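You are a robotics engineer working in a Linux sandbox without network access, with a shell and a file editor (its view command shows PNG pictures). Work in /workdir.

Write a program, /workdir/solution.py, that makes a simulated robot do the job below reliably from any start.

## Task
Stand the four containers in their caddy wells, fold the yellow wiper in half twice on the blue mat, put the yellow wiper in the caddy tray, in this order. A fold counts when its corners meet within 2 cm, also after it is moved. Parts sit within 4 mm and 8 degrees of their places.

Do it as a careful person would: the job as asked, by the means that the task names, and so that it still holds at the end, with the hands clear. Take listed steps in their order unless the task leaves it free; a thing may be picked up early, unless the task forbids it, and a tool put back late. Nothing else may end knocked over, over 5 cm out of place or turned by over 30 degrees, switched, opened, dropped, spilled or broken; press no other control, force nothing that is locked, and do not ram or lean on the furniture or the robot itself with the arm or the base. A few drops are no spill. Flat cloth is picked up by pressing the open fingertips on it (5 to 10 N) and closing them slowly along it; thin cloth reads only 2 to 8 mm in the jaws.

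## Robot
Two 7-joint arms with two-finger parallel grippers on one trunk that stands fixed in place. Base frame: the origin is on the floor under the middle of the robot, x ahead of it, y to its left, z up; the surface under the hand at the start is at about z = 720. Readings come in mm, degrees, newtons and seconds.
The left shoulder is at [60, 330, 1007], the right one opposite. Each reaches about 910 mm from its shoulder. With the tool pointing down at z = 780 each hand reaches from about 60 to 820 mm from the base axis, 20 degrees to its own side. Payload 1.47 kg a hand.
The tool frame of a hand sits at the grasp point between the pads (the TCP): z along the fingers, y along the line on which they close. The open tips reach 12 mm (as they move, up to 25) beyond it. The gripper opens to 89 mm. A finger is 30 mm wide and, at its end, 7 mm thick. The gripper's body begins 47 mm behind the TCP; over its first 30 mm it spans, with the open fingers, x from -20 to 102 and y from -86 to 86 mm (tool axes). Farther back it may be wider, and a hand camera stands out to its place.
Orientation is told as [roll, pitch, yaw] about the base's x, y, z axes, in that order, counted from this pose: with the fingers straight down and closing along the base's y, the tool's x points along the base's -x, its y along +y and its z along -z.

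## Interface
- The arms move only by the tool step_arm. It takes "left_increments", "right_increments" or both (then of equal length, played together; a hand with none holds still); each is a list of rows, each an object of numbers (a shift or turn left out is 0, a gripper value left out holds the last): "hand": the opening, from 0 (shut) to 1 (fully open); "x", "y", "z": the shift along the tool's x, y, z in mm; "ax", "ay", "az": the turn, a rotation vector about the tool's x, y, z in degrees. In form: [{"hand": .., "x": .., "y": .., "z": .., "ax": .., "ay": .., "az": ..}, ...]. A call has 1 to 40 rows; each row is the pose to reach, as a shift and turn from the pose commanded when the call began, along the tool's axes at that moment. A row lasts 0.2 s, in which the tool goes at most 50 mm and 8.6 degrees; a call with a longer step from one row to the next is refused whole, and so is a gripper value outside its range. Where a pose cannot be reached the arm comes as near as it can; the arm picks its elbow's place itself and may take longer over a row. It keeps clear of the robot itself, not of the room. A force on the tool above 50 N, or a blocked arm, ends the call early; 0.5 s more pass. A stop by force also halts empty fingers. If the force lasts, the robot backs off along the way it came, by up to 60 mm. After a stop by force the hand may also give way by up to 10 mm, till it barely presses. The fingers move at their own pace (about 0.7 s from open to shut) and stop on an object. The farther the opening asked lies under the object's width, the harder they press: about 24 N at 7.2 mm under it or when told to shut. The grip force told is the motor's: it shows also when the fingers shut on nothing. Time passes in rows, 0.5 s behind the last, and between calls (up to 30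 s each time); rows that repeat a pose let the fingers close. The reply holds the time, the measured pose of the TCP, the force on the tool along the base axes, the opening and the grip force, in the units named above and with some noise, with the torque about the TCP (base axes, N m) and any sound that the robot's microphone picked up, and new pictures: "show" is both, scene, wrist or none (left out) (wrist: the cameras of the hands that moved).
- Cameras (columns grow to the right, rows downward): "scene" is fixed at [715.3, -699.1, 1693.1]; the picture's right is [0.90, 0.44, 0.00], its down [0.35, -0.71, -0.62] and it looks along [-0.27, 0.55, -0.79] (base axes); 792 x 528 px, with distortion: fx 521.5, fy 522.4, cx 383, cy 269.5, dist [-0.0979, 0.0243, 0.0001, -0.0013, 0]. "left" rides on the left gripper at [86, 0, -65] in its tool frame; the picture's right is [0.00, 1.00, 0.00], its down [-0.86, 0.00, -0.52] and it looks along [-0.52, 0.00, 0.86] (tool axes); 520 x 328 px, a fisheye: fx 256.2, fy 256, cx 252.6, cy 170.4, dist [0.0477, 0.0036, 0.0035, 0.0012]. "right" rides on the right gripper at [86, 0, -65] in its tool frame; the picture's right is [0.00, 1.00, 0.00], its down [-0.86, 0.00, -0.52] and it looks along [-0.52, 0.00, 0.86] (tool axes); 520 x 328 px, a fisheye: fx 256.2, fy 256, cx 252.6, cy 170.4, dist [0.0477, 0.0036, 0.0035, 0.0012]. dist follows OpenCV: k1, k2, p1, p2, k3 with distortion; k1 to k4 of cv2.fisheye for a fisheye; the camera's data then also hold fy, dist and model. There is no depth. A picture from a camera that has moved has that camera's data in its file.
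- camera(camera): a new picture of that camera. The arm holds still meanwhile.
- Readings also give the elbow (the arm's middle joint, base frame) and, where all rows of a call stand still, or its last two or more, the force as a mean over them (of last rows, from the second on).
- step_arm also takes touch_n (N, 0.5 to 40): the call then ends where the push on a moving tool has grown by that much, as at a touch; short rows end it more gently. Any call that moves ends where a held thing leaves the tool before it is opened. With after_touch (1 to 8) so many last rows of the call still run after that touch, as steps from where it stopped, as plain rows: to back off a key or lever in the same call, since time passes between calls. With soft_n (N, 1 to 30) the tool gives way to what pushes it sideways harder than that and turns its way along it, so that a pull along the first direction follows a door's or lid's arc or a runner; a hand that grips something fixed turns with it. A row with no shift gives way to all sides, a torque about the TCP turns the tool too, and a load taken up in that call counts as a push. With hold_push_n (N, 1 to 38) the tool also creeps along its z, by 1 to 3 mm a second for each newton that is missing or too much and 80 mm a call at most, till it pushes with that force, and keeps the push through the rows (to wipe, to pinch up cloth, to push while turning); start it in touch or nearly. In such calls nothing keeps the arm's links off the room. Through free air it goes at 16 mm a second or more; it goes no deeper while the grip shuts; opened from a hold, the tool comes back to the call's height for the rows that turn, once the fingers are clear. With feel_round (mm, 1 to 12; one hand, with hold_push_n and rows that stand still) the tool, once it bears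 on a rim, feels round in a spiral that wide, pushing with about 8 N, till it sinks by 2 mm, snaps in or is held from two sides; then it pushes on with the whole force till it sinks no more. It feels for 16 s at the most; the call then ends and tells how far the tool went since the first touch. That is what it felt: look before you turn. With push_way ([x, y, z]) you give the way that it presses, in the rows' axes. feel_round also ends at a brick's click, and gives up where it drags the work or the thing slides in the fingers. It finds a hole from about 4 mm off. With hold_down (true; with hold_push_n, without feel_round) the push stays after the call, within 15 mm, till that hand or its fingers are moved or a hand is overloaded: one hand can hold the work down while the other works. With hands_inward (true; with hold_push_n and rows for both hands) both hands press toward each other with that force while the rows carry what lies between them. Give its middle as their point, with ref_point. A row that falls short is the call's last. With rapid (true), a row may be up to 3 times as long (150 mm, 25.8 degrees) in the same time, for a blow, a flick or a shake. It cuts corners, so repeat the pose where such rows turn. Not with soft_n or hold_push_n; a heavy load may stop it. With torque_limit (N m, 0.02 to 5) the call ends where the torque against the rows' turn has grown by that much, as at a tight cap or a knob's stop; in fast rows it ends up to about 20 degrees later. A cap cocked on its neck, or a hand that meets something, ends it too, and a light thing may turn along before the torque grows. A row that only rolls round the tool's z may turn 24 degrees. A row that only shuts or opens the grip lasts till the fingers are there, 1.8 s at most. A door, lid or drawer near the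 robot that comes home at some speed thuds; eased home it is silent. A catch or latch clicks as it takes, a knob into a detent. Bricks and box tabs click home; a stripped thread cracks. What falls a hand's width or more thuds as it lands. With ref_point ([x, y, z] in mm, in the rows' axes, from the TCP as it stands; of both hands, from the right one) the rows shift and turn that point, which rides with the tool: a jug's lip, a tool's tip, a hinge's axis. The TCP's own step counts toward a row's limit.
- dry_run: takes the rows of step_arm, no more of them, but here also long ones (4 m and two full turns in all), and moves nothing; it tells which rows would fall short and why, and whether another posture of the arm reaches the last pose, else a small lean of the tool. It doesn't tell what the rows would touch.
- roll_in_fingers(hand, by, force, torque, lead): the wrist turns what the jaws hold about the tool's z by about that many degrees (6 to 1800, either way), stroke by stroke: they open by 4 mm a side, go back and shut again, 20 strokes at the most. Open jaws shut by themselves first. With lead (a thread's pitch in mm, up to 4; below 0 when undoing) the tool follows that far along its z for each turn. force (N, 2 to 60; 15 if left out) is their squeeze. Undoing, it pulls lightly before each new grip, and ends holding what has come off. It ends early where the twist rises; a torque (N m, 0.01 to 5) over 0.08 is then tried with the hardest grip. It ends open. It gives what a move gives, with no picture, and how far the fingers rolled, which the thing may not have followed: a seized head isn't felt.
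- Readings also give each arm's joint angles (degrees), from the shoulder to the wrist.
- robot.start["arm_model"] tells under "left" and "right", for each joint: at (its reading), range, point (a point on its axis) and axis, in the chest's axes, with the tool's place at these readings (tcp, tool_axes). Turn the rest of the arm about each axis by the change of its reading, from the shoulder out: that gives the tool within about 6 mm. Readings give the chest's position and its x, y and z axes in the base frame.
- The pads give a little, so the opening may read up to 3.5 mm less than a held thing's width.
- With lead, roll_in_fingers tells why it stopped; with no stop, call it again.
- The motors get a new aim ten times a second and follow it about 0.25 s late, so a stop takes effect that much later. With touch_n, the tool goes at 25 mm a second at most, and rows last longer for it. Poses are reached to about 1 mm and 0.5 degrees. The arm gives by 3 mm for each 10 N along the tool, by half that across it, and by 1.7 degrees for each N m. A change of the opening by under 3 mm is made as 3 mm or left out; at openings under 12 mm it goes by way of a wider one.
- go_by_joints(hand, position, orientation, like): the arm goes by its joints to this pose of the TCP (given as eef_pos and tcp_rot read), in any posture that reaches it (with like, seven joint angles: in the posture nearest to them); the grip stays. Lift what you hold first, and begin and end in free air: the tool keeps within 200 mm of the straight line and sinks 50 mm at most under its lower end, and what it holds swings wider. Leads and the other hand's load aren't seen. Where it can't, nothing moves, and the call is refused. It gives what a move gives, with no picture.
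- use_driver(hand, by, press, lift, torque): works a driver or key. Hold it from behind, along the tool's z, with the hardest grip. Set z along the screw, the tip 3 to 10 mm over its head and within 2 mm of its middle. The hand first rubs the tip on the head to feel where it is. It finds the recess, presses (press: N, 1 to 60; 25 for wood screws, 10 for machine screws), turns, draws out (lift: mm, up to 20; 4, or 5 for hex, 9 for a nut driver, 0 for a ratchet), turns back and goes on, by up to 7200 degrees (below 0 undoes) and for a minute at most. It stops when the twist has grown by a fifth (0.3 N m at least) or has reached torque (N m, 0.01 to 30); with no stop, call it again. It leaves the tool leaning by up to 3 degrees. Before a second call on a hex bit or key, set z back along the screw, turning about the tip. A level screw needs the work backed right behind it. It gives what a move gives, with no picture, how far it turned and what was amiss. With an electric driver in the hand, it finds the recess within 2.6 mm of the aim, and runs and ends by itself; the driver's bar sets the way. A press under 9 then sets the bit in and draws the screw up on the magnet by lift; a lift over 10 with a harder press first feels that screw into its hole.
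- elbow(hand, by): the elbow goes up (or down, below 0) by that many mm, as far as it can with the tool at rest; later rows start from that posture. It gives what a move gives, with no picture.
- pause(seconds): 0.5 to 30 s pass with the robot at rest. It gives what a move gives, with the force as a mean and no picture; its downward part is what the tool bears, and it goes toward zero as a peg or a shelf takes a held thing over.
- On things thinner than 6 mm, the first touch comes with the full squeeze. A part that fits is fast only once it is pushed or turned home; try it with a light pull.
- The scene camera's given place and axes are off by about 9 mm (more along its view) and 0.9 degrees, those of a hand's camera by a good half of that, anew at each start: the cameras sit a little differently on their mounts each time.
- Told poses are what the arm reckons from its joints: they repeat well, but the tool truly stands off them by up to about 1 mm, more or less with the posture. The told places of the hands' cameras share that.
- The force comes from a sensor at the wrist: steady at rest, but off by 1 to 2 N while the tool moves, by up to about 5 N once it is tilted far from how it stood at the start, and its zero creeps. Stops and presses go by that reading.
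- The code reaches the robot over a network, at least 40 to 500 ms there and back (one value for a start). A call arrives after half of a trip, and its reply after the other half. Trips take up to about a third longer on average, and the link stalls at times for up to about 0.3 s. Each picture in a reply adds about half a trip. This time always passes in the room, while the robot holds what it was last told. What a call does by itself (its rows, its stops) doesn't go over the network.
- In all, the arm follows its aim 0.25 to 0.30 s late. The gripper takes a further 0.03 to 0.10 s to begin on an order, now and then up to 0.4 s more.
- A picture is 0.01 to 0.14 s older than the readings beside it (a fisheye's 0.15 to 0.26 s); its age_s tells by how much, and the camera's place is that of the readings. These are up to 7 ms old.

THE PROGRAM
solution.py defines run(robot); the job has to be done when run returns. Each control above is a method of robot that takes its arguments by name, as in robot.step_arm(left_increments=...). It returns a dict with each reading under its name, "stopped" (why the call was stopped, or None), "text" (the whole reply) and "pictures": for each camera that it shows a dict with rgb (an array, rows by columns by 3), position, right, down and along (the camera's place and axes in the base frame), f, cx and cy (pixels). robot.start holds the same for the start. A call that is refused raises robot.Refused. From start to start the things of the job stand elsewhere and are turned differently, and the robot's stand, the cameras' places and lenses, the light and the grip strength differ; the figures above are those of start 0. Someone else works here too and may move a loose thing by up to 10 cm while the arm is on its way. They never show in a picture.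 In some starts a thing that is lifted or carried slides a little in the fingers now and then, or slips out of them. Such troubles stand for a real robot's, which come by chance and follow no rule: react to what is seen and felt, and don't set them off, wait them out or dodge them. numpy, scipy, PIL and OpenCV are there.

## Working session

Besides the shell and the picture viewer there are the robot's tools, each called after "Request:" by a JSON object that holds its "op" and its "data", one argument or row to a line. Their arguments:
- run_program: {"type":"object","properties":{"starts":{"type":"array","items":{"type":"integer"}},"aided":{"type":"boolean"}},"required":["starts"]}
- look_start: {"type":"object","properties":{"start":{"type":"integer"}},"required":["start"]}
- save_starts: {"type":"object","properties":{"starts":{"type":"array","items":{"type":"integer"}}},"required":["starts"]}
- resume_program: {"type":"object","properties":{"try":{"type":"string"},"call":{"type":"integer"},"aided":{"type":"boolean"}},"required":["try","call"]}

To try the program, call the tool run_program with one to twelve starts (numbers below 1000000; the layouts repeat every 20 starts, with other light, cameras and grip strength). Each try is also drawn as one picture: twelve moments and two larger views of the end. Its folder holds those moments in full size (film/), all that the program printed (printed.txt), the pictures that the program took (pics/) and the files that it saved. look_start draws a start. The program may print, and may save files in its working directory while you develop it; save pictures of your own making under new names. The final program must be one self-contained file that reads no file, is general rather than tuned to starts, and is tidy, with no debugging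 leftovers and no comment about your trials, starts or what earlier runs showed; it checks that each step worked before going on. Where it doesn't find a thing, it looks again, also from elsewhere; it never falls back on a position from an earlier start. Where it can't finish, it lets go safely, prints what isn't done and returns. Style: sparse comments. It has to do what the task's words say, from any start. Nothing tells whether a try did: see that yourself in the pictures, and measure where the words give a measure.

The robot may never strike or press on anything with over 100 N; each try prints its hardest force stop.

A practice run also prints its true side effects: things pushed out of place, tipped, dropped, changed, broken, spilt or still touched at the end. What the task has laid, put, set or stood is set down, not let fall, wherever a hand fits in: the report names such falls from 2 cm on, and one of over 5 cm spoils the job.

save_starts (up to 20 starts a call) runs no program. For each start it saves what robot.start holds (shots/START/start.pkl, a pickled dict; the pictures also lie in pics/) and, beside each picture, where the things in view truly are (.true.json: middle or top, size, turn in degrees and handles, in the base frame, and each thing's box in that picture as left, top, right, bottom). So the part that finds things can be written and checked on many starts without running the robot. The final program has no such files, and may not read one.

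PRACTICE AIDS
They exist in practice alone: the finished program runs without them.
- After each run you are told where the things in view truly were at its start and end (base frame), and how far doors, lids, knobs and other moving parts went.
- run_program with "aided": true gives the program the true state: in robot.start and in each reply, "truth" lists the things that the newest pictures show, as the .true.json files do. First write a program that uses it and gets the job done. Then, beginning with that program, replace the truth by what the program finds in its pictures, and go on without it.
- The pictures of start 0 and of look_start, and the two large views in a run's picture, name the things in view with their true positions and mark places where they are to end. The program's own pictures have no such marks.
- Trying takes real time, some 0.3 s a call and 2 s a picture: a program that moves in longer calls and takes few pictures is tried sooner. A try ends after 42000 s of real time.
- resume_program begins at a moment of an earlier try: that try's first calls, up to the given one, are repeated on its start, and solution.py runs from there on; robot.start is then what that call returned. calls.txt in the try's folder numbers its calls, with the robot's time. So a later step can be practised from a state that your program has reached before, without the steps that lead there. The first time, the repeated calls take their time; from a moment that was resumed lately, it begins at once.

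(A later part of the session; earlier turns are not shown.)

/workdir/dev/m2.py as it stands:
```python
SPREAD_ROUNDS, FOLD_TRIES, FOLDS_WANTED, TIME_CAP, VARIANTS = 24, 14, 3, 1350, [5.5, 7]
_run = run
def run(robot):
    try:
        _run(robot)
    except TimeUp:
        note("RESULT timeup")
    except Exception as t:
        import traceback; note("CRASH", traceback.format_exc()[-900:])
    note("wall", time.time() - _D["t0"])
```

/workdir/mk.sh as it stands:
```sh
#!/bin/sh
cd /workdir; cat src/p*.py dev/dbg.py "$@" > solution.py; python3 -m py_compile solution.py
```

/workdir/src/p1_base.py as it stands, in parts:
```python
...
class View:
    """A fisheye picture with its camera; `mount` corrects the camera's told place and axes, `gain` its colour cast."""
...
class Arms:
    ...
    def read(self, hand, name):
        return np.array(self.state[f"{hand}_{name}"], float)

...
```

```bash
cd /workdir; cat dev/mock.py; cat dev/sum.py; nproc; free -g
```

```text
import sys,os,pickle,glob
os.makedirs('/tmp/mock_start0',exist_ok=True); os.chdir('/tmp/mock_start0')
exec(open('/workdir/solution.py').read())
PIC=pickle.load(open('/workdir/runs/115_start5/v047_right.pkl','rb'))[0]
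FOLDS_WANTED=1
def note(*a): print(*[("%.2f" % x if isinstance(x, (float, np.floating)) else x) for x in a])
class Mock:
    class Refused(Exception): pass
    def __init__(s):
        s.p={'left':np.array([380,550,1020.]),'right':np.array([380,-480,1020.])}; s.R={h:tool_axes(180) for h in HANDS}
        s.w={h:89. for h in HANDS}; s.t=0; s.j={h:0. for h in HANDS}; s.poly=None; s.start=s.reply()
    def pose(s,h):
        r,p,y=Rotation.from_matrix(s.R[h]*[-1,1,-1]).as_euler('xyz',degrees=True); return Pose(*s.p[h],y,p,r)
    def reply(s):
        d=dict(t=s.t,stopped=None,text='')
        for h in HANDS:
            q=s.pose(h); gap=norm(s.p['left']-s.p['right'])
            d.update({h+'_eef_pos':s.p[h].copy(),h+'_tcp_rot':[q.roll,q.pitch,q.yaw],h+'_grip_width':s.w[h],h+'_gripper_force':20,h+'_force':[0,-SIDE[h]*2*(gap>268),0],h+'_joint angles':[0]*6+[SIDE[h]*s.j[h]],h+'_elbow':SHOULDER[h]})
        return d
    def step_arm(s,**k):
        base={h:(s.p[h].copy(),s.R[h].copy()) for h in HANDS}; warn=set()
        n=max(len(k.get(h+'_increments',[])) for h in HANDS)
        for i in range(n):
            for h in HANDS:
                if h+'_increments' not in k: continue
                r=k[h+'_increments'][i]; p,R=base[h]
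                s.p[h]=p+R@[r.get(a,0) for a in 'xyz']; s.R[h]=R@Rotation.from_rotvec([r.get('a'+a,0) for a in 'xyz'],degrees=True).as_matrix()
                if 'hand' in r: s.w[h]=max(r['hand']*89,np.random.choice([3.5,3.5,9]))
                q=s.pose(h); s.j[h]+=wrap(wrist_turn(h,q)-s.j[h])
                if not 168<arm_span(h,q)<649: warn.add((h,'span',int(arm_span(h,q))//10*10))
                if abs(s.j[h])>160: warn.add((h,'wrist',int(s.j[h])//10*10))
                if q.x<178 and abs(q.y)<120 and q.z<1100 : warn.add((h,'body',int(q.x)//20*20))
                g=B.clearance([q],44,B.obstacles())[0]
                if g<6: warn.add((h,'gap',int(g)))
            L,Rr=s.pose('left'),s.pose('right')
            pts=np.concatenate([np.array(list(itertools.product(np.linspace(lo[0],hi[0],5),np.linspace(-hi[1],hi[1],5),np.linspace(lo[2],hi[2],5)))) for lo,hi in hand_boxes(10)])@s.R['left'].T+s.p['left']
            m=B.middle; B.middle=2000; g=B.clearance([Rr],10,pts)[0]; B.middle=m
            if g<8: warn.add(('hands',int(g)))
        if warn: print('     WARN',sorted(warn,key=str),[np.round(s.pose(h)).astype(int).tolist() for h in HANDS],[f.name for f in __import__('traceback').extract_stack()[-7:-3]])
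        s.t+=0.2*n+0.7
        return s.reply()
    def go_by_joints(s,hand,position,orientation,like):
        s.p[hand]=np.array(position); s.R[hand]=tool_axes(180); return s.reply()
    def camera(s,camera):
        R=s.R[camera]; pic=dict(PIC,position=s.p[camera]+R@CAMERA_MOUNT,right=R@[0,1,0],down=R@unit(np.array([-.86,0,-.52])),along=R@unit(np.array([-.52,0,.86])))
        v=View(pic); poly=np.array(s.poly(),float)
        pts=np.concatenate([np.linspace(a,b,30) for a,b in zip(poly,np.roll(poly,-1,0))])
        im=np.zeros((328,520,3),np.uint8); im[:]=(85,125,170)
        cv2.fillPoly(im,[(v.project(lift(pts,722))*16).astype(np.int32)],(200,170,40),cv2.LINE_AA,4)
        return dict(pictures={camera:dict(pic,rgb=im)})
def box(c,a,hx,hy): return np.array(c)+turned([(-hx,-hy),(hx,-hy),(hx,hy),(-hx,hy)],a)
for mx,my in eval(sys.argv[1]):
    print('=====',mx,my)
    M=Mock(); B=Bench(M); B.middle=mx; B.caddy=np.array([mx-60,my-310,0.]); B.seated=set(CONTAINERS); B.heap=np.array([[mx-30.,my]])
    st=dict(n=0,poly=box((mx-30,my),30,80,90))
    M.poly=lambda: st['poly']
    def wrapf(cls,name,after):
        f=cls.__dict__.get('_o'+name) or getattr(cls,name); setattr(cls,'_o'+name,f)
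        def g(self,*a):
            r=f(self,*a); after(self,r,*a); return r
        setattr(cls,name,g)
    def a1(self,r,anchor):
        tip=fingertips(self.arms.pose(anchor))[:2]; s=SIDE[anchor]; c=tip+285*heading(180+50*s)
        st['poly']=[tip,c,c+200*heading(180+140*s)]
    def a2(self,end,*a):
        st['n']+=1
        k=st['n']-int(sys.argv[2])
        st['poly']=box((end.x-115,end.y),3,128,146) if k>0 else np.array([(-245,-147),(10,-120),(10,120),(-245,147)])+end[:2] if k==0 else box((end.x-100,end.y),20,80,120)
    wrapf(Spreading,'draw_aside',a1); wrapf(Spreading,'lay',a2)
    wrapf(Folding,'first',lambda self,r,*a: st.update(poly=box(self.wiper.spot,12,147,72)))
    wrapf(Folding,'second',lambda self,r,*a: st.update(poly=box(self.wiper.spot,0,73,73)))
    f=Wiper.__dict__.get('_od') or Wiper.draw; Wiper._od=f
    def dr(self,hand,poses,speed=80.):
        f(self,hand,poses,speed)
        if speed==40: st.update(poly=box(B.caddy[:2],-20,73,73))
    Wiper.draw=dr
    print(fold_and_store(B), M.t)
import sys,glob,re
for d in sorted(glob.glob('/workdir/runs/%s_start*'%sys.argv[1]),key=lambda d:int(d.split('start')[-1])):
    s=d.split('start')[-1]
    if len(sys.argv)>2 and s not in sys.argv[2:]: continue
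    L=open(d+'/log.txt').read().split('\n'); out='== %s:'%s; cloth=False
    for l in L:
        w=l.split()
        if not w: continue
        if w[0]=='CLOTH': cloth=True; out+=' seated %s t%s near%d\n'%(w[1],w[2][:-3],float(w[3])-205)
        elif w[0]=='TROUBLE': out+=' !(%s)'%' '.join(w[1:])[:60].split('[')[0]
        elif w[0] in('CRASH','RESULT','REDO','PASSED'): out+=' '+l[:200]+('\n' if w[0]=='REDO' else '')
        elif w[0]=='SHORT': out+=' <%s>'%l[8:110]
        elif not cloth: continue
        elif w[0]=='ROUND': out+=' |'
        elif w[0]=='HOLD': m=re.search(r'(\S+) (?:span|depth) .* true (.*)',l); t=re.findall(r'\d+',m[2]); out+=' %s q%s c%s'%(w[1][0]+'D'*('depth 44' in l),m[1][:3],'%s:%s'%tuple(t[:2]) if t else '')
        elif w[0]=='press': out+=' w'+','.join(re.findall(r'\(([\d.-]+),',l))
        elif w[0]=='BULK': out+=' b'+w[1][:-3]
        elif w[0]=='stretch': out+=' g'+w[1][:-3]
        elif w[0]=='midline?': out+=' m'+'/'.join('%d'%float(x) for x in re.findall(r'[\d.]+',l)[:3])
        elif w[0]=='FLAT': out+=' FLAT t%s\n'%w[1][:-3]
        elif w[0] in('LOCAL','VARIANT'): out+=' '+' '.join(w[1:])
        elif w[0]=='PACKET': out+='\n  P'+l.split('size')[1].replace(' ','',0).replace(', ',',').replace('diagonal','d')
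        elif w[0]=='MEASURE': out+='\n  M '+' '.join(w[1:]).replace(', ',',')
    print(out)
2
               total        used        free      shared  buff/cache   available
Mem:               3           0           3           0           0           3
Swap:              0           0           0
```

```bash
cd /workdir; python3 - <<'E'
s=open('dev/mock.py').read()
s=s.replace("v=View(pic);","v=View(pic,np.zeros(6),1.0);").replace("B.heap=np.array([[mx-30.,my]])","B.heap=np.array([[mx-30.,my]]); B.ends=np.array([my-600.,my+600.]); B.check_caddy=lambda v: True")
open('dev/mock.py','w').write(s)
E
./mk.sh dev/m2.py; timeout 500 python3 dev/mock.py "[(430,70),(630,-30)]" 3 2>&1 | cut -c1-220 | tail -120
```

```text
===== 430 70
ROUND 0 t 0 {}
  HOLD left [427.9 182.2] 59.18 0.00 depth 24 true None
  press {'left': (3.5, 752.0)}
ROUND 1 t 36.20 {'left': 0.1}
  BULK 68.88
  far 292.35 {'left': 0.1} 260
  HOLD right [339.3 169.3] -174.89 1.37 depth 18.00 true None
  press {'right': (3.5, 752.0)}
  stretch 269.94 2.00 0.00
ROUND 2 t 73.60 {'right': np.float64(1.467451882382343)}
  BULK 68.68
  far 285.71 {'right': np.float64(1.467451882382343)} 262.94
  HOLD left [339.1 220.3] 174.80 1.39 depth 18.00 true None
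  press {'left': (3.5, 752.0)}
  stretch 270.21 2.00 0.00
     WARN [('left', 'gap', 4)] [[574, 302, 756, 130, 0, 0], [360, 38, 1031, -180, 19, 0]] ['round', 'hand_over', 'put_down', 'move']
     WARN [('left', 'gap', 4)] [[574, 302, 756, 130, 0, 0], [360, 38, 1031, -180, 19, 0]] ['round', 'hand_over', 'put_down', 'release']
ROUND 3 t 109.40 {}
  midline? 293.84 263.95 252.12 [451.  146.3  90.  235.9   8.  180.  180.    0.    0. ]
  press {'left': (9.0, 752.0), 'right': (3.5, 752.0)}
ROUND 4 t 136.20 {}
  midline? 291.73 292.47 292.43 [453.6 148.7  93.3 264.5   8.  180.  180.    0.    0. ]
FLAT 141.60
  press {'left': (3.5, 752.0), 'right': (3.5, 752.0)}
  rect [400.5 138.9] 12.02 [295. 145.]
VARIANT 7
     WARN [('hands', 6)] [[389, 193, 792, -78, -1, 0], [413, 81, 792, 102, -1, 0]] ['pinch', 'reach_down', 'go', 'move']
     WARN [('hands', 6)] [[389, 193, 747, -78, -1, 0], [413, 81, 747, 102, -1, 0]] ['pinch', 'reach_down', 'go', 'move']
     WARN [('hands', 6)] [[389, 193, 747, -78, -1, 0], [413, 81, 747, 102, -1, 0]] ['g', 'second', 'gather', 'pinch']
  press {'left': (3.5, 746.9963446837534), 'right': (3.5, 746.9963446837534)}
     WARN [('hands', 7), ('right', 'wrist', -160), ('right', 'wrist', -170)] [[322, 198, 754, -89, -4, -30], [322, 81, 754, 89, -4, 30]] ['fold_and_store', 'g', 'second', 'sweep']
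  rect [389.9 140.1] -0.06 [147.5 147.5]
  PACKET size [147.5 147.5] stagger 3.50 heel 2.87 diagonal 134.94 true None
  MEASURE v12 fan 1.87 curl 1.24 true None
  PLAIN 0.00 29.00
  rect [390.6 139.4] 0.04 [145.5 147. ]
  PACKET size [145.5 147. ] stagger 2.50 heel 1.76 diagonal 135.04 true None
  press {'right': (3.5, 750.0)}
  rect [ 369.9 -239.9] -19.75 [146. 146.]
  PACKET size [146. 146.] stagger 2.50 heel 2.93 diagonal 115.25 true None
  MEASURE v17 fan 2.83 curl -2.02 true None
  PLAIN 0.00 11.57
PASSED 1
True 254.10000000000014
===== 630 -30
ROUND 0 t 0 {}
  HOLD left [627.9  82.2] 59.18 0.00 depth 24 true None
  press {'left': (3.5, 752.0)}
ROUND 1 t 35.00 {'left': 0.1}
  BULK 69.03
  far 291.91 {'left': 0.1} 260
  HOLD right [514.1  70.3] -175.63 1.38 depth 18.00 true None
  press {'right': (3.5, 752.0)}
  stretch 269.66 2.00 0.00
ROUND 2 t 71.20 {'right': np.float64(1.4833111346255863)}
  BULK 69.30
  far 285.28 {'right': np.float64(1.4833111346255863)} 262.66
  HOLD left [514. 120.] 175.30 1.38 depth 18.00 true None
  press {'left': (3.5, 752.0)}
  stretch 269.88 2.00 0.00
ROUND 3 t 106.40 {}
  midline? 293.84 263.95 252.12 [626.   46.5  90.  235.9   8.  180.  180.    0.    0. ]
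  press {'left': (3.5, 752.0), 'right': (9.0, 752.0)}
ROUND 4 t 133.20 {}
  midline? 291.73 292.47 292.43 [628.6  49.   93.3 264.5   8.  180.  180.    0.    0. ]
FLAT 139.20
  press {'left': (3.5, 752.0), 'right': (3.5, 752.0)}
  rect [600.5 164.2] 12.02 [295. 145.]
VARIANT 5.50
     WARN [('hands', 6)] [[589, 218, 792, -78, -1, 0], [613, 106, 792, 102, -1, 0]] ['pinch', 'reach_down', 'go', 'move']
     WARN [('hands', 6)] [[589, 218, 747, -78, -1, 0], [613, 106, 747, 102, -1, 0]] ['pinch', 'reach_down', 'go', 'move']
     WARN [('hands', 6)] [[589, 218, 747, -78, -1, 0], [613, 106, 747, 102, -1, 0]] ['g', 'second', 'gather', 'pinch']
  press {'left': (3.5, 746.9963446837534), 'right': (9.0, 746.9963446837534)}
     WARN [('hands', 6)] [[589, 218, 747, -78, -1, 0], [613, 106, 747, 102, -1, 0]] ['fold_and_store', 'g', 'second', 'gather']
     WARN [('hands', 6)] [[589, 218, 765, -78, -1, 0], [613, 106, 765, 102, -1, 0]] ['gather', 'unpinch', 'rise', 'move']
     WARN [('hands', 6)] [[589, 218, 790, -78, -1, 0], [613, 106, 790, 102, -1, 0]] ['gather', 'unpinch', 'rise', 'move']
     WARN [('hands', 7)] [[589, 218, 900, -78, -1, 0], [612, 106, 900, 102, -2, -2]] ['pinch', 'reach_down', 'rise', 'move']
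     WARN [('hands', 6)] [[589, 218, 792, -78, -1, 0], [613, 106, 792, 102, -1, 0]] ['pinch', 'reach_down', 'go', 'move']
     WARN [('hands', 6)] [[589, 218, 747, -78, -1, 0], [613, 106, 747, 102, -1, 0]] ['pinch', 'reach_down', 'go', 'move']
     WARN [('hands', 6)] [[589, 218, 747, -78, -1, 0], [613, 106, 747, 102, -1, 0]] ['g', 'second', 'gather', 'pinch']
  press {'left': (3.5, 746.9963446837534), 'right': (3.5, 746.9963446837534)}
     WARN [('hands', 7)] [[497, 99, 771, -89, -4, -27], [497, -19, 771, 89, -4, 27]] ['fold_and_store', 'g', 'second', 'sweep']
  rect [589.9  40.4] -0.06 [147.5 147.5]
  PACKET size [147.5 147.5] stagger 3.50 heel 2.87 diagonal 134.94 true None
  MEASURE v29 fan 1.88 curl 1.86 true None
  PLAIN 0.00 40.04
  rect [590.6  39.7] 0.04 [145.5 147. ]
  PACKET size [145.5 147. ] stagger 2.50 heel 1.76 diagonal 135.04 true None
  press {'right': (3.5, 750.0)}
  rect [ 569.9 -339.9] -19.75 [146. 146.]
  PACKET size [146. 146.] stagger 2.50 heel 2.93 diagonal 115.25 true None
  MEASURE v34 fan 2.83 curl -2.02 true None
  PLAIN 0.00 11.57
PASSED 2
True 266.70000000000016
```

Request:
{"op": "run_program", "data": {
  "starts": [40,41,42,43,44,45,46,47,48,49,50,51],
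  "aided": true
}}

```text
start 40: the program ran to its end; ended at 1352 s after 662 calls; force stops 0; side effects: wk wiper is still touched; picture: runs/142_start40/film.png
truly, at the start (base frame, mm): rinse bottle middle [641.0, 405.0, 790.0], turned -30.0 degrees; swab canister middle [596.0, 254.0, 773.0], turned 19.0 degrees; duster can middle [476.0, 356.0, 782.0], turned 165.0 degrees; lens fluid vial middle [564.0, 187.0, 764.0], turned -22.0 degrees; yellow wiper middle [467.0, 45.0, 735.0], its own corners [[489.0, 86.0, 721.0], [565.0, 67.0, 740.0], [402.0, -49.0, 721.0], [407.0, 104.0, 721.0]], 30% lying open; blue mat top [480.0, 20.0, 720.0], turned -90.0 degrees; caddy tray top [420.0, -290.0, 724.0], turned -90.0 degrees; wipe-down caddy middle [456.0, -290.0, 737.0], turned -90.0 degrees; beam shield middle [920.0, 305.0, 775.0], turned 180.0 degrees; laser line leaflet middle [791.0, 0.0, 853.0], turned 90.0 degrees
truly, at the end (base frame, mm): rinse bottle middle [561.0, -207.0, 794.0], turned -50.0 degrees; swab canister middle [559.0, -386.0, 777.0], turned -10.0 degrees; duster can middle [560.0, -327.0, 786.0], turned 166.0 degrees; lens fluid vial middle [560.0, -271.0, 768.0], turned -33.0 degrees; yellow wiper middle [561.0, 113.0, 728.0], its own corners [[581.0, -63.0, 751.0], [447.0, 120.0, 731.0], [670.0, 286.0, 730.0], [447.0, 131.0, 744.0]], 36% lying open; blue mat top [480.0, 20.0, 720.0], turned -90.0 degrees; caddy tray top [420.0, -290.0, 724.0], turned -90.0 degrees; laser line leaflet middle [791.0, 0.0, 853.0], turned 90.0 degrees; wipe-down caddy middle [456.0, -290.0, 737.0], turned -90.0 degrees; beam shield middle [920.0, 305.0, 775.0], turned 180.0 degrees; laser tube middle [968.0, 401.0, 745.0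], turned -90.0 degrees; beam shield middle [970.0, 305.0, 775.0], turned 180.0 degrees; slide mount middle [941.0, -280.0, 756.0], turned 180.0 degrees; detector tube middle [1032.0, 401.0, 745.0], turned -90.0 degrees
Taking the wiper anew, since the wiper cannot be taken where it lies.
Taking the wiper anew, since the wiper lies in a bundle.
Taking the wiper anew, since the wiper lies in a bundle.
Taking the wiper anew, since the wiper cannot be taken where it lies.
Taking the wiper anew, since the wiper lies in a bundle.
Taking the wiper anew, since the wiper lies in a bundle.

start 41: the program ran to its end; ended at 1369 s after 712 calls; force stops 0; side effects: none; picture: runs/142_start41/film.png
truly, at the start (base frame, mm): rinse bottle middle [343.0, 126.0, 790.0], turned -60.0 degrees; swab canister middle [566.0, 89.0, 773.0], turned -132.0 degrees; duster can middle [453.0, 232.0, 782.0], turned -147.0 degrees; lens fluid vial middle [318.0, 339.0, 764.0], turned -117.0 degrees; yellow wiper middle [400.0, -111.0, 734.0], its own corners [[453.0, -55.0, 721.0], [497.0, -142.0, 741.0], [294.0, -183.0, 721.0], [370.0, -31.0, 721.0]], 31% lying open; blue mat top [430.0, -80.0, 720.0], turned -90.0 degrees; caddy tray top [370.0, -390.0, 724.0], turned -90.0 degrees; wipe-down caddy middle [406.0, -390.0, 737.0], turned -90.0 degrees; laser line leaflet middle [741.0, -100.0, 853.0], turned 90.0 degrees; slide mount middle [891.0, -380.0, 756.0], turned 180.0 degrees
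truly, at the end (base frame, mm): rinse bottle middle [510.0, -308.0, 794.0], turned -60.0 degrees; swab canister middle [511.0, -485.0, 777.0], turned -133.0 degrees; duster can middle [510.0, -426.0, 786.0], turned -147.0 degrees; lens fluid vial middle [511.0, -369.0, 768.0], turned 62.0 degrees; yellow wiper middle [404.0, 35.0, 723.0], its own corners [[545.0, 123.0, 725.0], [524.0, 133.0, 722.0], [243.0, 66.0, 737.0], [252.0, 74.0, 721.0]], 51% lying open; blue mat top [430.0, -80.0, 720.0], turned -90.0 degrees; caddy tray top [370.0, -390.0, 724.0], turned -90.0 degrees; wipe-down caddy middle [406.0, -390.0, 737.0], turned -90.0 degrees
Taking the wiper anew, since the wiper cannot be taken where it lies.
Trying again, since the first fold is uneven.

start 42: the program ran to its end; ended at 1357 s after 593 calls; force stops 0; side effects: none; picture: runs/142_start42/film.png
truly, at the start (base frame, mm): rinse bottle middle [534.0, 233.0, 790.0], turned 167.0 degrees; swab canister middle [510.0, 351.0, 773.0], turned 172.0 degrees; duster can middle [476.0, 4.0, 782.0], turned 101.0 degrees; lens fluid vial middle [697.0, 252.0, 764.0], turned -51.0 degrees; yellow wiper middle [505.0, -146.0, 736.0], its own corners [[585.0, -83.0, 721.0], [602.0, -179.0, 734.0], [393.0, -183.0, 721.0], [498.0, -63.0, 721.0]], 31% lying open; blue mat top [530.0, -130.0, 720.0], turned -90.0 degrees; caddy tray top [470.0, -440.0, 724.0], turned -90.0 degrees; wipe-down caddy middle [506.0, -440.0, 737.0], turned -90.0 degrees
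truly, at the end (base frame, mm): rinse bottle middle [610.0, -358.0, 794.0], turned 168.0 degrees; swab canister middle [610.0, -536.0, 777.0], turned 169.0 degrees; duster can middle [610.0, -477.0, 786.0], turned 101.0 degrees; lens fluid vial middle [611.0, -419.0, 768.0], turned 126.0 degrees; yellow wiper middle [574.0, 165.0, 728.0], its own corners [[436.0, 49.0, 726.0], [477.0, 340.0, 727.0], [625.0, 208.0, 724.0], [665.0, 26.0, 734.0]], 63% lying open; blue mat top [530.0, -130.0, 720.0], turned -90.0 degrees; caddy tray top [470.0, -440.0, 724.0], turned -90.0 degrees; laser line leaflet middle [867.0, -149.0, 853.0], turned 95.0 degrees; beam shield middle [970.0, 155.0, 775.0], turned 180.0 degrees; beam shield middle [1020.0, 155.0, 775.0], turned 180.0 degrees; laser tube middle [1018.0, 251.0, 745.0], turned -90.0 degrees; filter slide middle [1070.0, 155.0, 749.0], turned 180.0 degrees
Taking the wiper anew, since the wiper cannot be taken where it lies.
Taking the wiper anew, since the wiper cannot be taken where it lies.
Taking the wiper anew, since the wiper lies in a bundle.

start 43: the program ran to its end; ended at 1244 s after 557 calls; force stops 0; side effects: none; picture: runs/142_start43/film.png
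truly, at the start (base frame, mm): rinse bottle middle [569.0, 283.0, 790.0], turned 109.0 degrees; swab canister middle [333.0, 131.0, 773.0], turned -21.0 degrees; duster can middle [370.0, 259.0, 782.0], turned 65.0 degrees; lens fluid vial middle [484.0, 249.0, 764.0], turned -131.0 degrees; yellow wiper middle [445.0, -79.0, 733.0], its own corners [[469.0, -35.0, 721.0], [539.0, -48.0, 736.0], [379.0, -173.0, 722.0], [384.0, -20.0, 721.0]], 29% lying open; blue mat top [480.0, -80.0, 720.0], turned -90.0 degrees; caddy tray top [420.0, -390.0, 724.0], turned -90.0 degrees; wipe-down caddy middle [456.0, -390.0, 737.0], turned -90.0 degrees; laser line leaflet middle [791.0, -100.0, 853.0], turned 90.0 degrees
truly, at the end (base frame, mm): rinse bottle middle [559.0, -308.0, 794.0], turned 109.0 degrees; swab canister middle [559.0, -487.0, 777.0], turned -20.0 degrees; duster can middle [559.0, -428.0, 786.0], turned 65.0 degrees; lens fluid vial middle [560.0, -371.0, 768.0], turned -141.0 degrees; yellow wiper middle [416.0, -390.0, 730.0], its own corners [[371.0, -307.0, 734.0], [366.0, -307.0, 735.0], [366.0, -302.0, 730.0], [368.0, -299.0, 727.0]], 26% lying open; blue mat top [480.0, -80.0, 720.0], turned -90.0 degrees; caddy tray top [420.0, -390.0, 724.0], turned -90.0 degrees; wipe-down caddy middle [456.0, -390.0, 737.0], turned -90.0 degrees
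Taking the wiper anew, since the wiper lies in a bundle.
Taking the wiper anew, since a pleat does not come out.

start 44: the program ran to its end; ended at 1352 s after 674 calls; force stops 0; side effects: wk wiper is still touched; picture: runs/142_start44/film.png
truly, at the start (base frame, mm): rinse bottle middle [343.0, 574.0, 790.0], turned -36.0 degrees; swab canister middle [376.0, 434.0, 773.0], turned 156.0 degrees; duster can middle [426.0, 246.0, 782.0], turned -12.0 degrees; lens fluid vial middle [636.0, 189.0, 764.0], turned 6.0 degrees; yellow wiper middle [407.0, 59.0, 734.0], its own corners [[439.0, 111.0, 721.0], [511.0, 81.0, 739.0], [327.0, -43.0, 721.0], [357.0, 141.0, 721.0]], 33% lying open; blue mat top [480.0, 70.0, 720.0], turned -90.0 degrees; caddy tray top [420.0, -240.0, 724.0], turned -90.0 degrees; wipe-down caddy middle [456.0, -240.0, 737.0], turned -90.0 degrees; laser line leaflet middle [791.0, 50.0, 853.0], turned 90.0 degrees
truly, at the end (base frame, mm): rinse bottle middle [560.0, -159.0, 794.0], turned -36.0 degrees; swab canister middle [558.0, -336.0, 777.0], turned 157.0 degrees; duster can middle [560.0, -277.0, 786.0], turned -12.0 degrees; lens fluid vial middle [559.0, -221.0, 768.0], turned 7.0 degrees; yellow wiper middle [570.0, 289.0, 731.0], its own corners [[622.0, 94.0, 721.0], [568.0, 284.0, 723.0], [601.0, 456.0, 739.0], [531.0, 271.0, 738.0]], 28% lying open; blue mat top [480.0, 70.0, 720.0], turned -90.0 degrees; caddy tray top [420.0, -240.0, 724.0], turned -90.0 degrees; beam shield middle [920.0, 355.0, 775.0], turned 180.0 degrees; laser tube middle [968.0, 451.0, 745.0], turned -90.0 degrees; beam shield middle [970.0, 355.0, 775.0], turned 180.0 degrees; wipe-down caddy middle [456.0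, -241.0, 737.0], turned -90.0 degrees
Taking the wiper anew, since the wiper lies in a bundle.
Taking the wiper anew, since a pleat does not come out.

start 45: the program ran to its end; ended at 1243 s after 633 calls; force stops 0; side effects: none; picture: runs/142_start45/film.png
truly, at the start (base frame, mm): rinse bottle middle [411.0, 227.0, 790.0], turned -65.0 degrees; swab canister middle [332.0, 317.0, 773.0], turned 1.0 degrees; duster can middle [348.0, 412.0, 782.0], turned 9.0 degrees; lens fluid vial middle [419.0, 354.0, 764.0], turned 172.0 degrees; yellow wiper middle [429.0, -39.0, 734.0], its own corners [[459.0, 0.0, 721.0], [528.0, -42.0, 733.0], [341.0, -135.0, 721.0], [395.0, 35.0, 721.0]], 30% lying open; blue mat top [480.0, -30.0, 720.0], turned -90.0 degrees; caddy tray top [420.0, -340.0, 724.0], turned -90.0 degrees; wipe-down caddy middle [456.0, -340.0, 737.0], turned -90.0 degrees; laser line leaflet middle [791.0, -50.0, 853.0], turned 90.0 degrees
truly, at the end (base frame, mm): rinse bottle middle [561.0, -259.0, 794.0], turned -65.0 degrees; swab canister middle [561.0, -437.0, 777.0], turned 1.0 degrees; duster can middle [561.0, -376.0, 786.0], turned 10.0 degrees; lens fluid vial middle [560.0, -321.0, 768.0], turned 11.0 degrees; yellow wiper middle [447.0, 46.0, 725.0], its own corners [[376.0, 117.0, 721.0], [389.0, 123.0, 721.0], [387.0, 122.0, 740.0], [376.0, 112.0, 726.0]], 26% lying open; blue mat top [480.0, -30.0, 720.0], turned -90.0 degrees; caddy tray top [420.0, -340.0, 724.0], turned -90.0 degrees; wipe-down caddy middle [456.0, -340.0, 737.0], turned -90.0 degrees; laser line leaflet middle [791.0, -50.0, 853.0], turned 90.0 degrees
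Taking the wiper anew, since a move ended early (stopped in row 5 (right hand): the held thing left the tool; the commanded pose is now the measured one).

start 46: the program ran to its end; ended at 1231 s after 514 calls; force stops 0; side effects: none; picture: runs/142_start46/film.png
truly, at the start (base frame, mm): rinse bottle middle [402.0, 107.0, 790.0], turned -30.0 degrees; swab canister middle [481.0, 242.0, 773.0], turned 169.0 degrees; duster can middle [234.0, 170.0, 782.0], turned 155.0 degrees; lens fluid vial middle [296.0, 182.0, 764.0], turned -133.0 degrees; yellow wiper middle [373.0, -86.0, 734.0], its own corners [[412.0, -49.0, 721.0], [462.0, -110.0, 733.0], [278.0, -150.0, 721.0], [330.0, -8.0, 721.0]], 30% lying open; blue mat top [430.0, -80.0, 720.0], turned -90.0 degrees; caddy tray top [370.0, -390.0, 724.0], turned -90.0 degrees; beam shield middle [870.0, 205.0, 775.0], turned 180.0 degrees; wipe-down caddy middle [406.0, -390.0, 737.0], turned -90.0 degrees; laser line leaflet middle [741.0, -100.0, 853.0], turned 90.0 degrees; beam shield middle [920.0, 205.0, 775.0], turned 180.0 degrees; laser tube middle [918.0, 301.0, 745.0], turned -90.0 degrees; filter slide middle [970.0, 205.0, 749.0], turned 180.0 degrees
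truly, at the end (base frame, mm): rinse bottle middle [509.0, -307.0, 794.0], turned 27.0 degrees; swab canister middle [509.0, -486.0, 777.0], turned 171.0 degrees; duster can middle [509.0, -426.0, 786.0], turned -165.0 degrees; lens fluid vial middle [508.0, -368.0, 768.0], turned 96.0 degrees; yellow wiper middle [363.0, -401.0, 730.0], its own corners [[313.0, -316.0, 731.0], [322.0, -310.0, 725.0], [316.0, -311.0, 729.0], [313.0, -316.0, 729.0]], 24% lying open; blue mat top [430.0, -80.0, 720.0], turned -90.0 degrees; caddy tray top [369.0, -389.0, 724.0], turned -90.0 degrees; wipe-down caddy middle [405.0, -389.0, 737.0], turned -90.0 degrees
Taking the wiper anew, since the wiper lies in a bundle.

start 47: the program ran to its end; ended at 1362 s after 690 calls; force stops 0; side effects: none; picture: runs/142_start47/film.png
truly, at the start (base frame, mm): rinse bottle middle [607.0, 231.0, 790.0], turned -11.0 degrees; swab canister middle [372.0, 426.0, 773.0], turned -63.0 degrees; duster can middle [385.0, 156.0, 782.0], turned -163.0 degrees; lens fluid vial middle [570.0, 149.0, 764.0], turned 13.0 degrees; yellow wiper middle [453.0, -56.0, 735.0], its own corners [[494.0, -26.0, 721.0], [547.0, -91.0, 743.0], [344.0, -120.0, 721.0], [435.0, 29.0, 721.0]], 31% lying open; blue mat top [480.0, -30.0, 720.0], turned -90.0 degrees; caddy tray top [420.0, -340.0, 724.0], turned -90.0 degrees; wipe-down caddy middle [456.0, -340.0, 737.0], turned -90.0 degrees; laser line leaflet middle [791.0, -50.0, 853.0], turned 90.0 degrees
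truly, at the end (base frame, mm): rinse bottle middle [560.0, -258.0, 794.0], turned 50.0 degrees; swab canister middle [561.0, -437.0, 777.0], turned -63.0 degrees; duster can middle [560.0, -377.0, 786.0], turned -166.0 degrees; lens fluid vial middle [560.0, -321.0, 768.0], turned 2.0 degrees; yellow wiper middle [409.0, -343.0, 731.0], its own corners [[352.0, -264.0, 735.0], [363.0, -264.0, 733.0], [355.0, -259.0, 725.0], [353.0, -263.0, 728.0]], 24% lying open; blue mat top [480.0, -30.0, 720.0], turned -90.0 degrees; caddy tray top [420.0, -340.0, 724.0], turned -90.0 degrees; wipe-down caddy middle [456.0, -340.0, 737.0], turned -90.0 degrees
Taking the wiper anew, since the wiper cannot be taken where it lies.
Taking the wiper anew, since the wiper lies in a bundle.

start 48: the program ran to its end; ended at 1430 s after 740 calls; force stops 0; side effects: wk wiper is still touched; picture: runs/142_start48/film.png
truly, at the start (base frame, mm): rinse bottle middle [385.0, 395.0, 790.0], turned 132.0 degrees; swab canister middle [558.0, 196.0, 773.0], turned -23.0 degrees; duster can middle [613.0, 354.0, 782.0], turned -7.0 degrees; lens fluid vial middle [450.0, 501.0, 764.0], turned -173.0 degrees; yellow wiper middle [450.0, 49.0, 735.0], its own corners [[500.0, 98.0, 721.0], [548.0, 21.0, 739.0], [340.0, -13.0, 721.0], [441.0, 128.0, 721.0]], 30% lying open; blue mat top [430.0, 20.0, 720.0], turned -90.0 degrees; caddy tray top [370.0, -290.0, 724.0], turned -90.0 degrees; wipe-down caddy middle [406.0, -290.0, 737.0], turned -90.0 degrees; laser line leaflet middle [741.0, 0.0, 853.0], turned 90.0 degrees
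truly, at the end (base frame, mm): rinse bottle middle [510.0, -209.0, 794.0], turned 133.0 degrees; swab canister middle [509.0, -386.0, 777.0], turned -22.0 degrees; duster can middle [510.0, -327.0, 786.0], turned -66.0 degrees; lens fluid vial middle [510.0, -269.0, 768.0], turned 67.0 degrees; yellow wiper middle [459.0, 326.0, 732.0], its own corners [[363.0, 431.0, 724.0], [327.0, 263.0, 721.0], [521.0, 299.0, 763.0], [478.0, 340.0, 721.0]], 36% lying open; blue mat top [430.0, 20.0, 720.0], turned -90.0 degrees; caddy tray top [370.0, -290.0, 724.0], turned -90.0 degrees; beam shield middle [870.0, 305.0, 775.0], turned 180.0 degrees; wipe-down caddy middle [406.0, -290.0, 737.0], turned -90.0 degrees; beam shield middle [920.0, 305.0, 775.0], turned 180.0 degrees; laser tube middle [918.0, 401.0, 745.0], turned -90.0 degrees; laser line leaflet middle [741.0, 0.0, 853.0], turned 90.0 degrees; filter slide middle [970.0, 305.0, 749.0], turned 180.0 degrees
Taking the wiper anew, since a pleat does not come out.
Taking the wiper anew, since the wiper lies in a bundle.
Taking the wiper anew, since the wiper lies in a bundle.

start 49: the program ran to its end; ended at 1357 s after 677 calls; force stops 0; side effects: wk wiper is still touched; picture: runs/142_start49/film.png
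truly, at the start (base frame, mm): rinse bottle middle [328.0, 243.0, 790.0], turned 29.0 degrees; swab canister middle [602.0, 323.0, 773.0], turned 162.0 degrees; duster can middle [406.0, 232.0, 782.0], turned -95.0 degrees; lens fluid vial middle [314.0, 409.0, 764.0], turned 160.0 degrees; yellow wiper middle [424.0, 18.0, 734.0], its own corners [[455.0, 95.0, 721.0], [523.0, 17.0, 737.0], [347.0, -81.0, 721.0], [370.0, 85.0, 721.0]], 31% lying open; blue mat top [480.0, 20.0, 720.0], turned -90.0 degrees; caddy tray top [420.0, -290.0, 724.0], turned -90.0 degrees; wipe-down caddy middle [456.0, -290.0, 737.0], turned -90.0 degrees; laser line leaflet middle [791.0, 0.0, 853.0], turned 90.0 degrees
truly, at the end (base frame, mm): rinse bottle middle [560.0, -209.0, 794.0], turned 27.0 degrees; swab canister middle [558.0, -388.0, 777.0], turned 169.0 degrees; duster can middle [560.0, -327.0, 786.0], turned -35.0 degrees; lens fluid vial middle [559.0, -271.0, 768.0], turned -15.0 degrees; yellow wiper middle [516.0, 227.0, 729.0], its own corners [[456.0, 177.0, 723.0], [591.0, 349.0, 754.0], [425.0, 202.0, 733.0], [445.0, 81.0, 721.0]], 36% lying open; blue mat top [480.0, 20.0, 720.0], turned -90.0 degrees; caddy tray top [420.0, -291.0, 724.0], turned -90.0 degrees; beam shield middle [920.0, 305.0, 775.0], turned 180.0 degrees; wipe-down caddy middle [456.0, -291.0, 737.0], turned -90.0 degrees; beam shield middle [970.0, 305.0, 775.0], turned 180.0 degrees; laser tube middle [968.0, 401.0, 745.0], turned -90.0 degrees; laser line leaflet middle [791.0, 0.0, 853.0], turned 90.0 degrees; filter slide middle [1020.0, 305.0, 749.0], turned 180.0 degrees
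Taking the wiper anew, since the wiper lies in a bundle.
Taking the wiper anew, since a pleat does not come out.
Taking the wiper anew, since a move ended early (stopped in row 13 (left hand): the held thing left the tool; the commanded pose is now the measured one).
Taking the wiper anew, since the fingers gathered no cloth.

start 50: the program ran to its end; ended at 631 s after 320 calls; force stops 0; side effects: none; picture: runs/142_start50/film.png
truly, at the start (base frame, mm): rinse bottle middle [489.0, 323.0, 790.0], turned 167.0 degrees; swab canister middle [549.0, 109.0, 773.0], turned 19.0 degrees; duster can middle [368.0, 360.0, 782.0], turned -30.0 degrees; lens fluid vial middle [503.0, 161.0, 764.0], turned -130.0 degrees; yellow wiper middle [430.0, -32.0, 737.0], its own corners [[449.0, 29.0, 721.0], [531.0, -13.0, 735.0], [369.0, -139.0, 721.0], [372.0, 30.0, 721.0]], 30% lying open; blue mat top [480.0, -30.0, 720.0], turned -90.0 degrees; caddy tray top [420.0, -340.0, 724.0], turned -90.0 degrees; wipe-down caddy middle [456.0, -340.0, 737.0], turned -90.0 degrees; laser line leaflet middle [791.0, -50.0, 853.0], turned 90.0 degrees
truly, at the end (base frame, mm): rinse bottle middle [622.0, -334.0, 751.0], turned -127.0 degrees; swab canister middle [561.0, -437.0, 777.0], turned 19.0 degrees; duster can middle [560.0, -378.0, 786.0], turned 33.0 degrees; lens fluid vial middle [559.0, -321.0, 768.0], turned -136.0 degrees; yellow wiper middle [430.0, -32.0, 737.0], its own corners [[449.0, 29.0, 721.0], [531.0, -13.0, 735.0], [369.0, -139.0, 721.0], [372.0, 30.0, 721.0]], 30% lying open; blue mat top [480.0, -30.0, 720.0], turned -90.0 degrees; caddy tray top [420.0, -340.0, 724.0], turned -90.0 degrees; wipe-down caddy middle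 [456.0, -341.0, 737.0], turned -90.0 degrees
Not done: the rinse bottle does not stand in its well; the wiper does not lie folded in the tray.

start 51: the program ran to its end; ended at 1387 s after 653 calls; force stops 0; side effects: wk wiper is still touched; picture: runs/142_start51/film.png
truly, at the start (base frame, mm): rinse bottle middle [325.0, 71.0, 790.0], turned 104.0 degrees; swab canister middle [535.0, 246.0, 773.0], turned 48.0 degrees; duster can middle [408.0, 229.0, 782.0], turned 72.0 degrees; lens fluid vial middle [556.0, 65.0, 764.0], turned -154.0 degrees; yellow wiper middle [420.0, -60.0, 735.0], its own corners [[440.0, -10.0, 721.0], [520.0, -27.0, 735.0], [356.0, -165.0, 721.0], [357.0, 6.0, 721.0]], 31% lying open; blue mat top [430.0, -80.0, 720.0], turned -90.0 degrees; caddy tray top [370.0, -390.0, 724.0], turned -90.0 degrees; wipe-down caddy middle [406.0, -390.0, 737.0], turned -90.0 degrees; laser line leaflet middle [741.0, -100.0, 853.0], turned 90.0 degrees
truly, at the end (base frame, mm): rinse bottle middle [511.0, -309.0, 794.0], turned 103.0 degrees; swab canister middle [511.0, -487.0, 777.0], turned 45.0 degrees; duster can middle [511.0, -427.0, 786.0], turned 72.0 degrees; lens fluid vial middle [511.0, -370.0, 768.0], turned -153.0 degrees; yellow wiper middle [484.0, -59.0, 734.0], its own corners [[440.0, -84.0, 723.0], [448.0, -26.0, 734.0], [336.0, -38.0, 721.0], [519.0, -152.0, 733.0]], 29% lying open; blue mat top [430.0, -80.0, 720.0], turned -90.0 degrees; caddy tray top [370.0, -390.0, 724.0], turned -90.0 degrees; laser line leaflet middle [744.0, -99.0, 853.0], turned 90.0 degrees; wipe-down caddy middle [406.0, -390.0, 737.0], turned -90.0 degrees
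Taking the wiper anew, since a pleat does not come out.
```

```bash
cd /workdir; python3 dev/sum.py 142 40 41 42 43 44 45 | cut -c1-1500
```

```text
== 40: seated 4 t285 near274
 | l q0.0 c0:46 w8.1 | b64 r q0.9 c2:1 w3.1 g277 | b68 l q1.3 c1:2 w2.1 g252 | b70 !(the wiper cannot be taken where it lies 435.50) | l q0.3 c1:3 w7.3 w6.8 w2.1 | b77 r q0.7 c3:5 w2.3 g345 | b75 lD q1.2 c2:2 w3.1 g226 | b46 | b52 !(the wiper lies in a bundle 665.90) | l q0.6 c1:4 w7.5 w7.5 w7.5 | b52 !(the wiper lies in a bundle 761.50) | l q0.8 c3:95 w6.8 w9.9 w7.3 | b60 !(the wiper cannot be taken where it lies 842.90) | lD q0.5 c2:122 w5.2 w7.3 w6.0 | b40 !(the wiper lies in a bundle 936.80) | l q0.5 c1:7 w7.3 w6.0 w3.6 | b53 !(the wiper lies in a bundle 1030.80) | lD q1.1 c3:5 w6.0 w3.6 | b63 r q0.7 c1:6 w2.9 g316 | b86 l q1.3 c0:2 w2.9 g236 | b97 r q1.0 c3:2 w2.3 g249 | lD q1.2 c2:3 w2.9 | b57 r q0.5 c0:4 w3.1 g377 | RESULT timeup
== 41: seated 4 t172 near224
 | l q0.0 c0:28 w8.3 | b58 r q1.3 c2:3 w2.5 g278 | b94 l q1.3 c1:1 w2.5 g234 | m286/284/281 FLAT t311
 w2.5,2.5 strip flaw 4.2 [[149,-1,3],[147,0,1],[-150,-1,2],[-146,2,3]] 5.50 w5.0,4.0 pinched v44 [[121,69,2],[118,70,1],[-114,74,2],[-97,79,3]]
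  P [150.  148.5] stagger 9.50 heel 12.74 d 134.80 true ([[-1,-1,3,-2],[1,5,4,-11],[1,4,6,7]],17)
  M v47 fan 17.25 curl 4.91 true ([[-1,-1,3,-2],[1,5,4,-11],[1,4,6,7]],17)
  P [150.5 148.5] stagger 9.50 heel 13.39 d 134.70 true ([[-1,-1,3,-2],[1,5,4,-11],[1,4,6,7]],17) w4.3
  P [145.5 143. ] stagger 4.00 heel 6.70 d 119.51 true ([[1,1,3,-5],[1,6,4,-10],[5,8,10,11]],18)
  M v52 fan 2.84 curl 5.82 true ([[1,1,3,-5],[1,6,4,-10],[5,8,10,11]],18) PASSED 1 REDO 452.30
 | rD q1.0 c2:1 w2.5 | b63 l q0.6 c2:99 w3.6 g278 | b92 r q1.3 c2:1 w2.5 g295 | b61 l q0.3 c1:100 w5.8 w4.0 g297 | b67 l q0.6 c3:8 w2.9 g199 | b93 r q1.2 c0:41 w4.0 g226 | b69 !(the wiper cannot be taken where it lies 730.90) | lD q1.3 c1:2 w1.1 w2.2 | b86 r q0.0 c3:82 w2.5 g299 | b96 r q1.0 c2:2 w8.3 w5.0 g219 | b83 l q1.3 c3:2 w2.5 g241 | b94 r q0.8 c1:55 w2.9 g339 | b92 l q1.3 c0:0 w3.2 g240 | m286/281/252 w10.8,6.1 | m285/292/293 FLAT t1093
 w2.5,2.5 strip flaw 6.2 [[141,2,3],[-133,-8,29],[-152,1,1],[144,5,1]] 7 w5.0,4.3 pinched v78 [[113,73,3],[-91,64,29],[-111,71,1],[114,76,1]]
  P [150.5 146. ] stagger 1.50 heel 5.69 d 134.60 true ([[6,-22,7,9],[1,-7,5,0],[5,37,8,7]],44)
  M v81 fan 6.88 curl 24.46 true ([[6,-22,7,9],[1,-7,5,0],[5,37,8,7]],44) REDO 1169.00
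 | lD q1.0 c2:1 w2.5 | b94 r q1.1 c2:5 w2.9 g217 | m290/275/267 w2.5,2.5 | m291/291/294 FLAT t1300
 w7.9,4.3 w2.5,2.9 strip flaw 12.8 [[156,-10,5],[137,4,2],[-152,0,17],[-141,6,1]] !(the first fold is uneven 1360.40) | RESULT timeup
== 42: !(the swab canister did not go into its well ) !(the swab canister cannot be taken where it lies ) seated 4 t380 near325
 | l q0.0 c3:6 w2.0 | b75 r q0.8 c1:2 w2.3 g377 | b79 lD q1.3 c0:2 w3.2 g241 | b54 | b64 r q0.5 c3:6 w9.2 w2.9 g200 | b56 !(the wiper cannot be taken where it lies 645.50) | lD q0.5 c1:167 w7.2 w6.0 w6.0 | b58 !(the wiper cannot be taken where it lies 737.30) | lD q1.2 c3:2 w5.6 w5.2 w6.0 | b54 !(the wiper lies in a bundle 842.80) | lD q0.5 c1:179 w10.8 w10.8 w10.0 | b58 r q1.2 c3:2 w6.0 w2.3 g217 | b67 l q1.1 c0:2 w2.3 g258 | m290/279/273 FLAT t1068
 w2.3,2.3 strip flaw 2.7 [[151,-1,5],[145,0,4],[-149,1,5],[-146,0,1]] 7 w4.4,6.4 pinched v88 [[114,76,6],[103,78,2],[-116,74,4],[-112,73,1]]
  P [151.  149.5] stagger 11.50 heel 3.84 d 133.63 true ([[1,-5,2,2],[4,-15,3,8],[1,7,11,4]],24)
  M v91 fan 24.98 curl 10.93 true ([[1,-5,2,2],[4,-15,3,8],[1,7,11,4]],24) REDO 1165.50
 | lD q1.0 c2:9 w5.2 w2.3 | b65 r q0.0 c3:42 w6.4 g307 | b96 r q1.3 c3:1 w2.0 g221 | RESULT timeup
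== 43: seated 4 t236 near274
 | l q0.0 c0:39 w7.1 | b67 r q0.8 c1:122 w5.6 w3.2 g245 | m289/189/16 w4.1,7.7 | lD q0.8 c0:30 w6.5 w6.0 w2.4 | b48 !(the wiper lies in a bundle 495.60) | lD q0.8 c2:12 w2.0 | b77 r q1.0 c2:124 w3.2 g226 | b72 l q0.9 c2:4 w2.4 g261 | b64 r q0.5 c0:7 w3.6 g224 | b72 l q0.6 c2:37 w5.6 w6.0 w7.7 g317 | b62 r q0.0 c0:67 w7.7 g254 | b68 r q0.1 c0:9 w3.2 g308 | !(a pleat does not come out 936.30) | lD q1.3 c1:2 w2.4 | b85 r q1.2 c0:2 w2.7 g237 | m287/269/265 w8.3,6.0 | m290/288/287 FLAT t1096
 w2.4,2.4 strip flaw 3.1 [[-148,0,2],[-149,-1,1],[149,0,3],[148,1,5]] 5.50 w5.6,4.1 pinched v69 [[-116,71,2],[-117,70,1],[117,74,3],[116,74,4]]
  P [149. 148.] stagger 4.50 heel 4.64 d 136.23 true ([[-1,1,1,0],[-1,2,0,-1],[7,6,2,1]],6)
  M v72 fan 5.72 curl 8.78 true ([[-1,1,1,0],[-1,2,0,-1],[7,6,2,1]],6)
  P [149. 148.] stagger 3.50 heel 5.65 d 136.05 true ([[-1,1,1,0],[-1,2,0,-1],[7,6,2,1]],6) w4.4
  P [144. 148.] stagger 8.50 heel 12.69 d 117.88 true ([[-4,-2,2,4],[-1,3,1,-2],[14,15,10,7]],11)
  M v77 fan 3.83 curl 9.17 true ([[-4,-2,2,4],[-1,3,1,-2],[14,15,10,7]],11) PASSED 1 REDO 1243.50
 | RESULT timeup
== 44: seated 4 t240 near273
 | l q0.0 c0:37 w6.8 | b94 r q0.9 c2:2 w2.9 g328 | b76 l q1.2 c1:1 w2.3 g252 | m288/282/276 FLAT t386
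 w2.3,2.3 strip flaw 5.1 [[152,0,4],[141,1,1],[-152,-4,5],[-141,2,9]] 7 w10.8,3.6 w9.5,4.0 w10.8,11.2 pinched v54 [[118,71,4],[114,72,1],[-113,76,3],[-105,76,8]]
  P [172.5 159. ] stagger 16.50 heel 43.71 d 141.85 true ([[-4,-9,13,-1],[-11,33,21,-42],[1,1,3,1]],75) REDO 505.90
 | lD q1.0 c0:7 w3.2 | b42 !(the wiper lies in a bundle 559.50) | lD q1.2 c0:4 w5.6 w2.9 | b69 r q1.2 c1:110 w9.2 w4.3 g221 | b45 | b63 l q1.0 c0:118 w2.9 g239 | b63 r q0.1 c2:12 w5.6 w6.8 w3.6 g256 | b44 | b66 r q1.2 c3:0 w2.3 g297 | b102 l q1.2 c2:2 w2.9 g249 | b101 r q1.3 c1:1 w2.3 g247 | b93 l q0.6 c0:18 w2.3 g226 | b102 r q1.3 c3:42 w5.6 w2.3 g249 | b67 l q0.3 c0:38 w7.6 w7.2 g209 | !(a pleat does not come out 1209.00) | lD q1.2 c2:2 w2.9 | b75 r q0.6 c0:73 w4.3 w7.2 w5.6 g300 | RESULT timeup
== 45: seated 4 t236 near275
 | l q0.0 c0:37 w8.8 | b59 r q0.0 c2:36 w7.1 g195 | b68 l q1.2 c3:2 w2.4 g205 | b117 r q1.2 c0:2 w2.4 g229 | b99 l q1.3 c1:2 w2.4 g232 | b85 r q0.1 c3:37 w4.4 w4.8 g282 | b83 r q1.2 c0:2 w2.7 g216 | m282/215/181 w2.4,2.4 | lD q1.3 c0:3 w2.4 | b65 r q0.0 c3:69 w7.7 g316 | b94 r q1.2 c3:3 w6.5 w2.7 g212 | b99 l q1.3 c2:4 w2.4 g222 | b110 r q1.2 c1:3 w2.0 g253 <stopped in row 5 (right hand): the held thing left the tool; the commanded pose is now the measured on> !(a move ended early (stopped in row 5 (right hand): the held ) | lD q1.3 c0:2 w2.7 | b58 r q0.7 c1:107 w5.6 w7.1 w3.2 g226 | m283/252/162 w2.7,2.4 | l q0.8 c1:8 w2.4 | b97 r q1.1 c2:4 w2.4 g232 | m291/275/258 w2.4,2.4 | m292/292/295 FLAT t1161
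 w2.4,2.4 strip flaw 2.1 [[149,2,4],[144,-4,16],[-146,1,12],[-147,1,2]] 5.50 w5.3,4.1 pinched v79 [[111,80,5],[102,76,16],[-93,84,15],[-112,77,1]]
  P [147.  148.5] stagger 5.00 heel 5.63 d 131.70 true ([[3,-1,-1,-1],[5,-8,-6,9],[1,1,20,6]],23)
  M v82 fan 16.24 curl 17.41 true ([[3,-1,-1,-1],[5,-8,-6,9],[1,1,20,6]],23) REDO 1243.10
 | RESULT timeup
```

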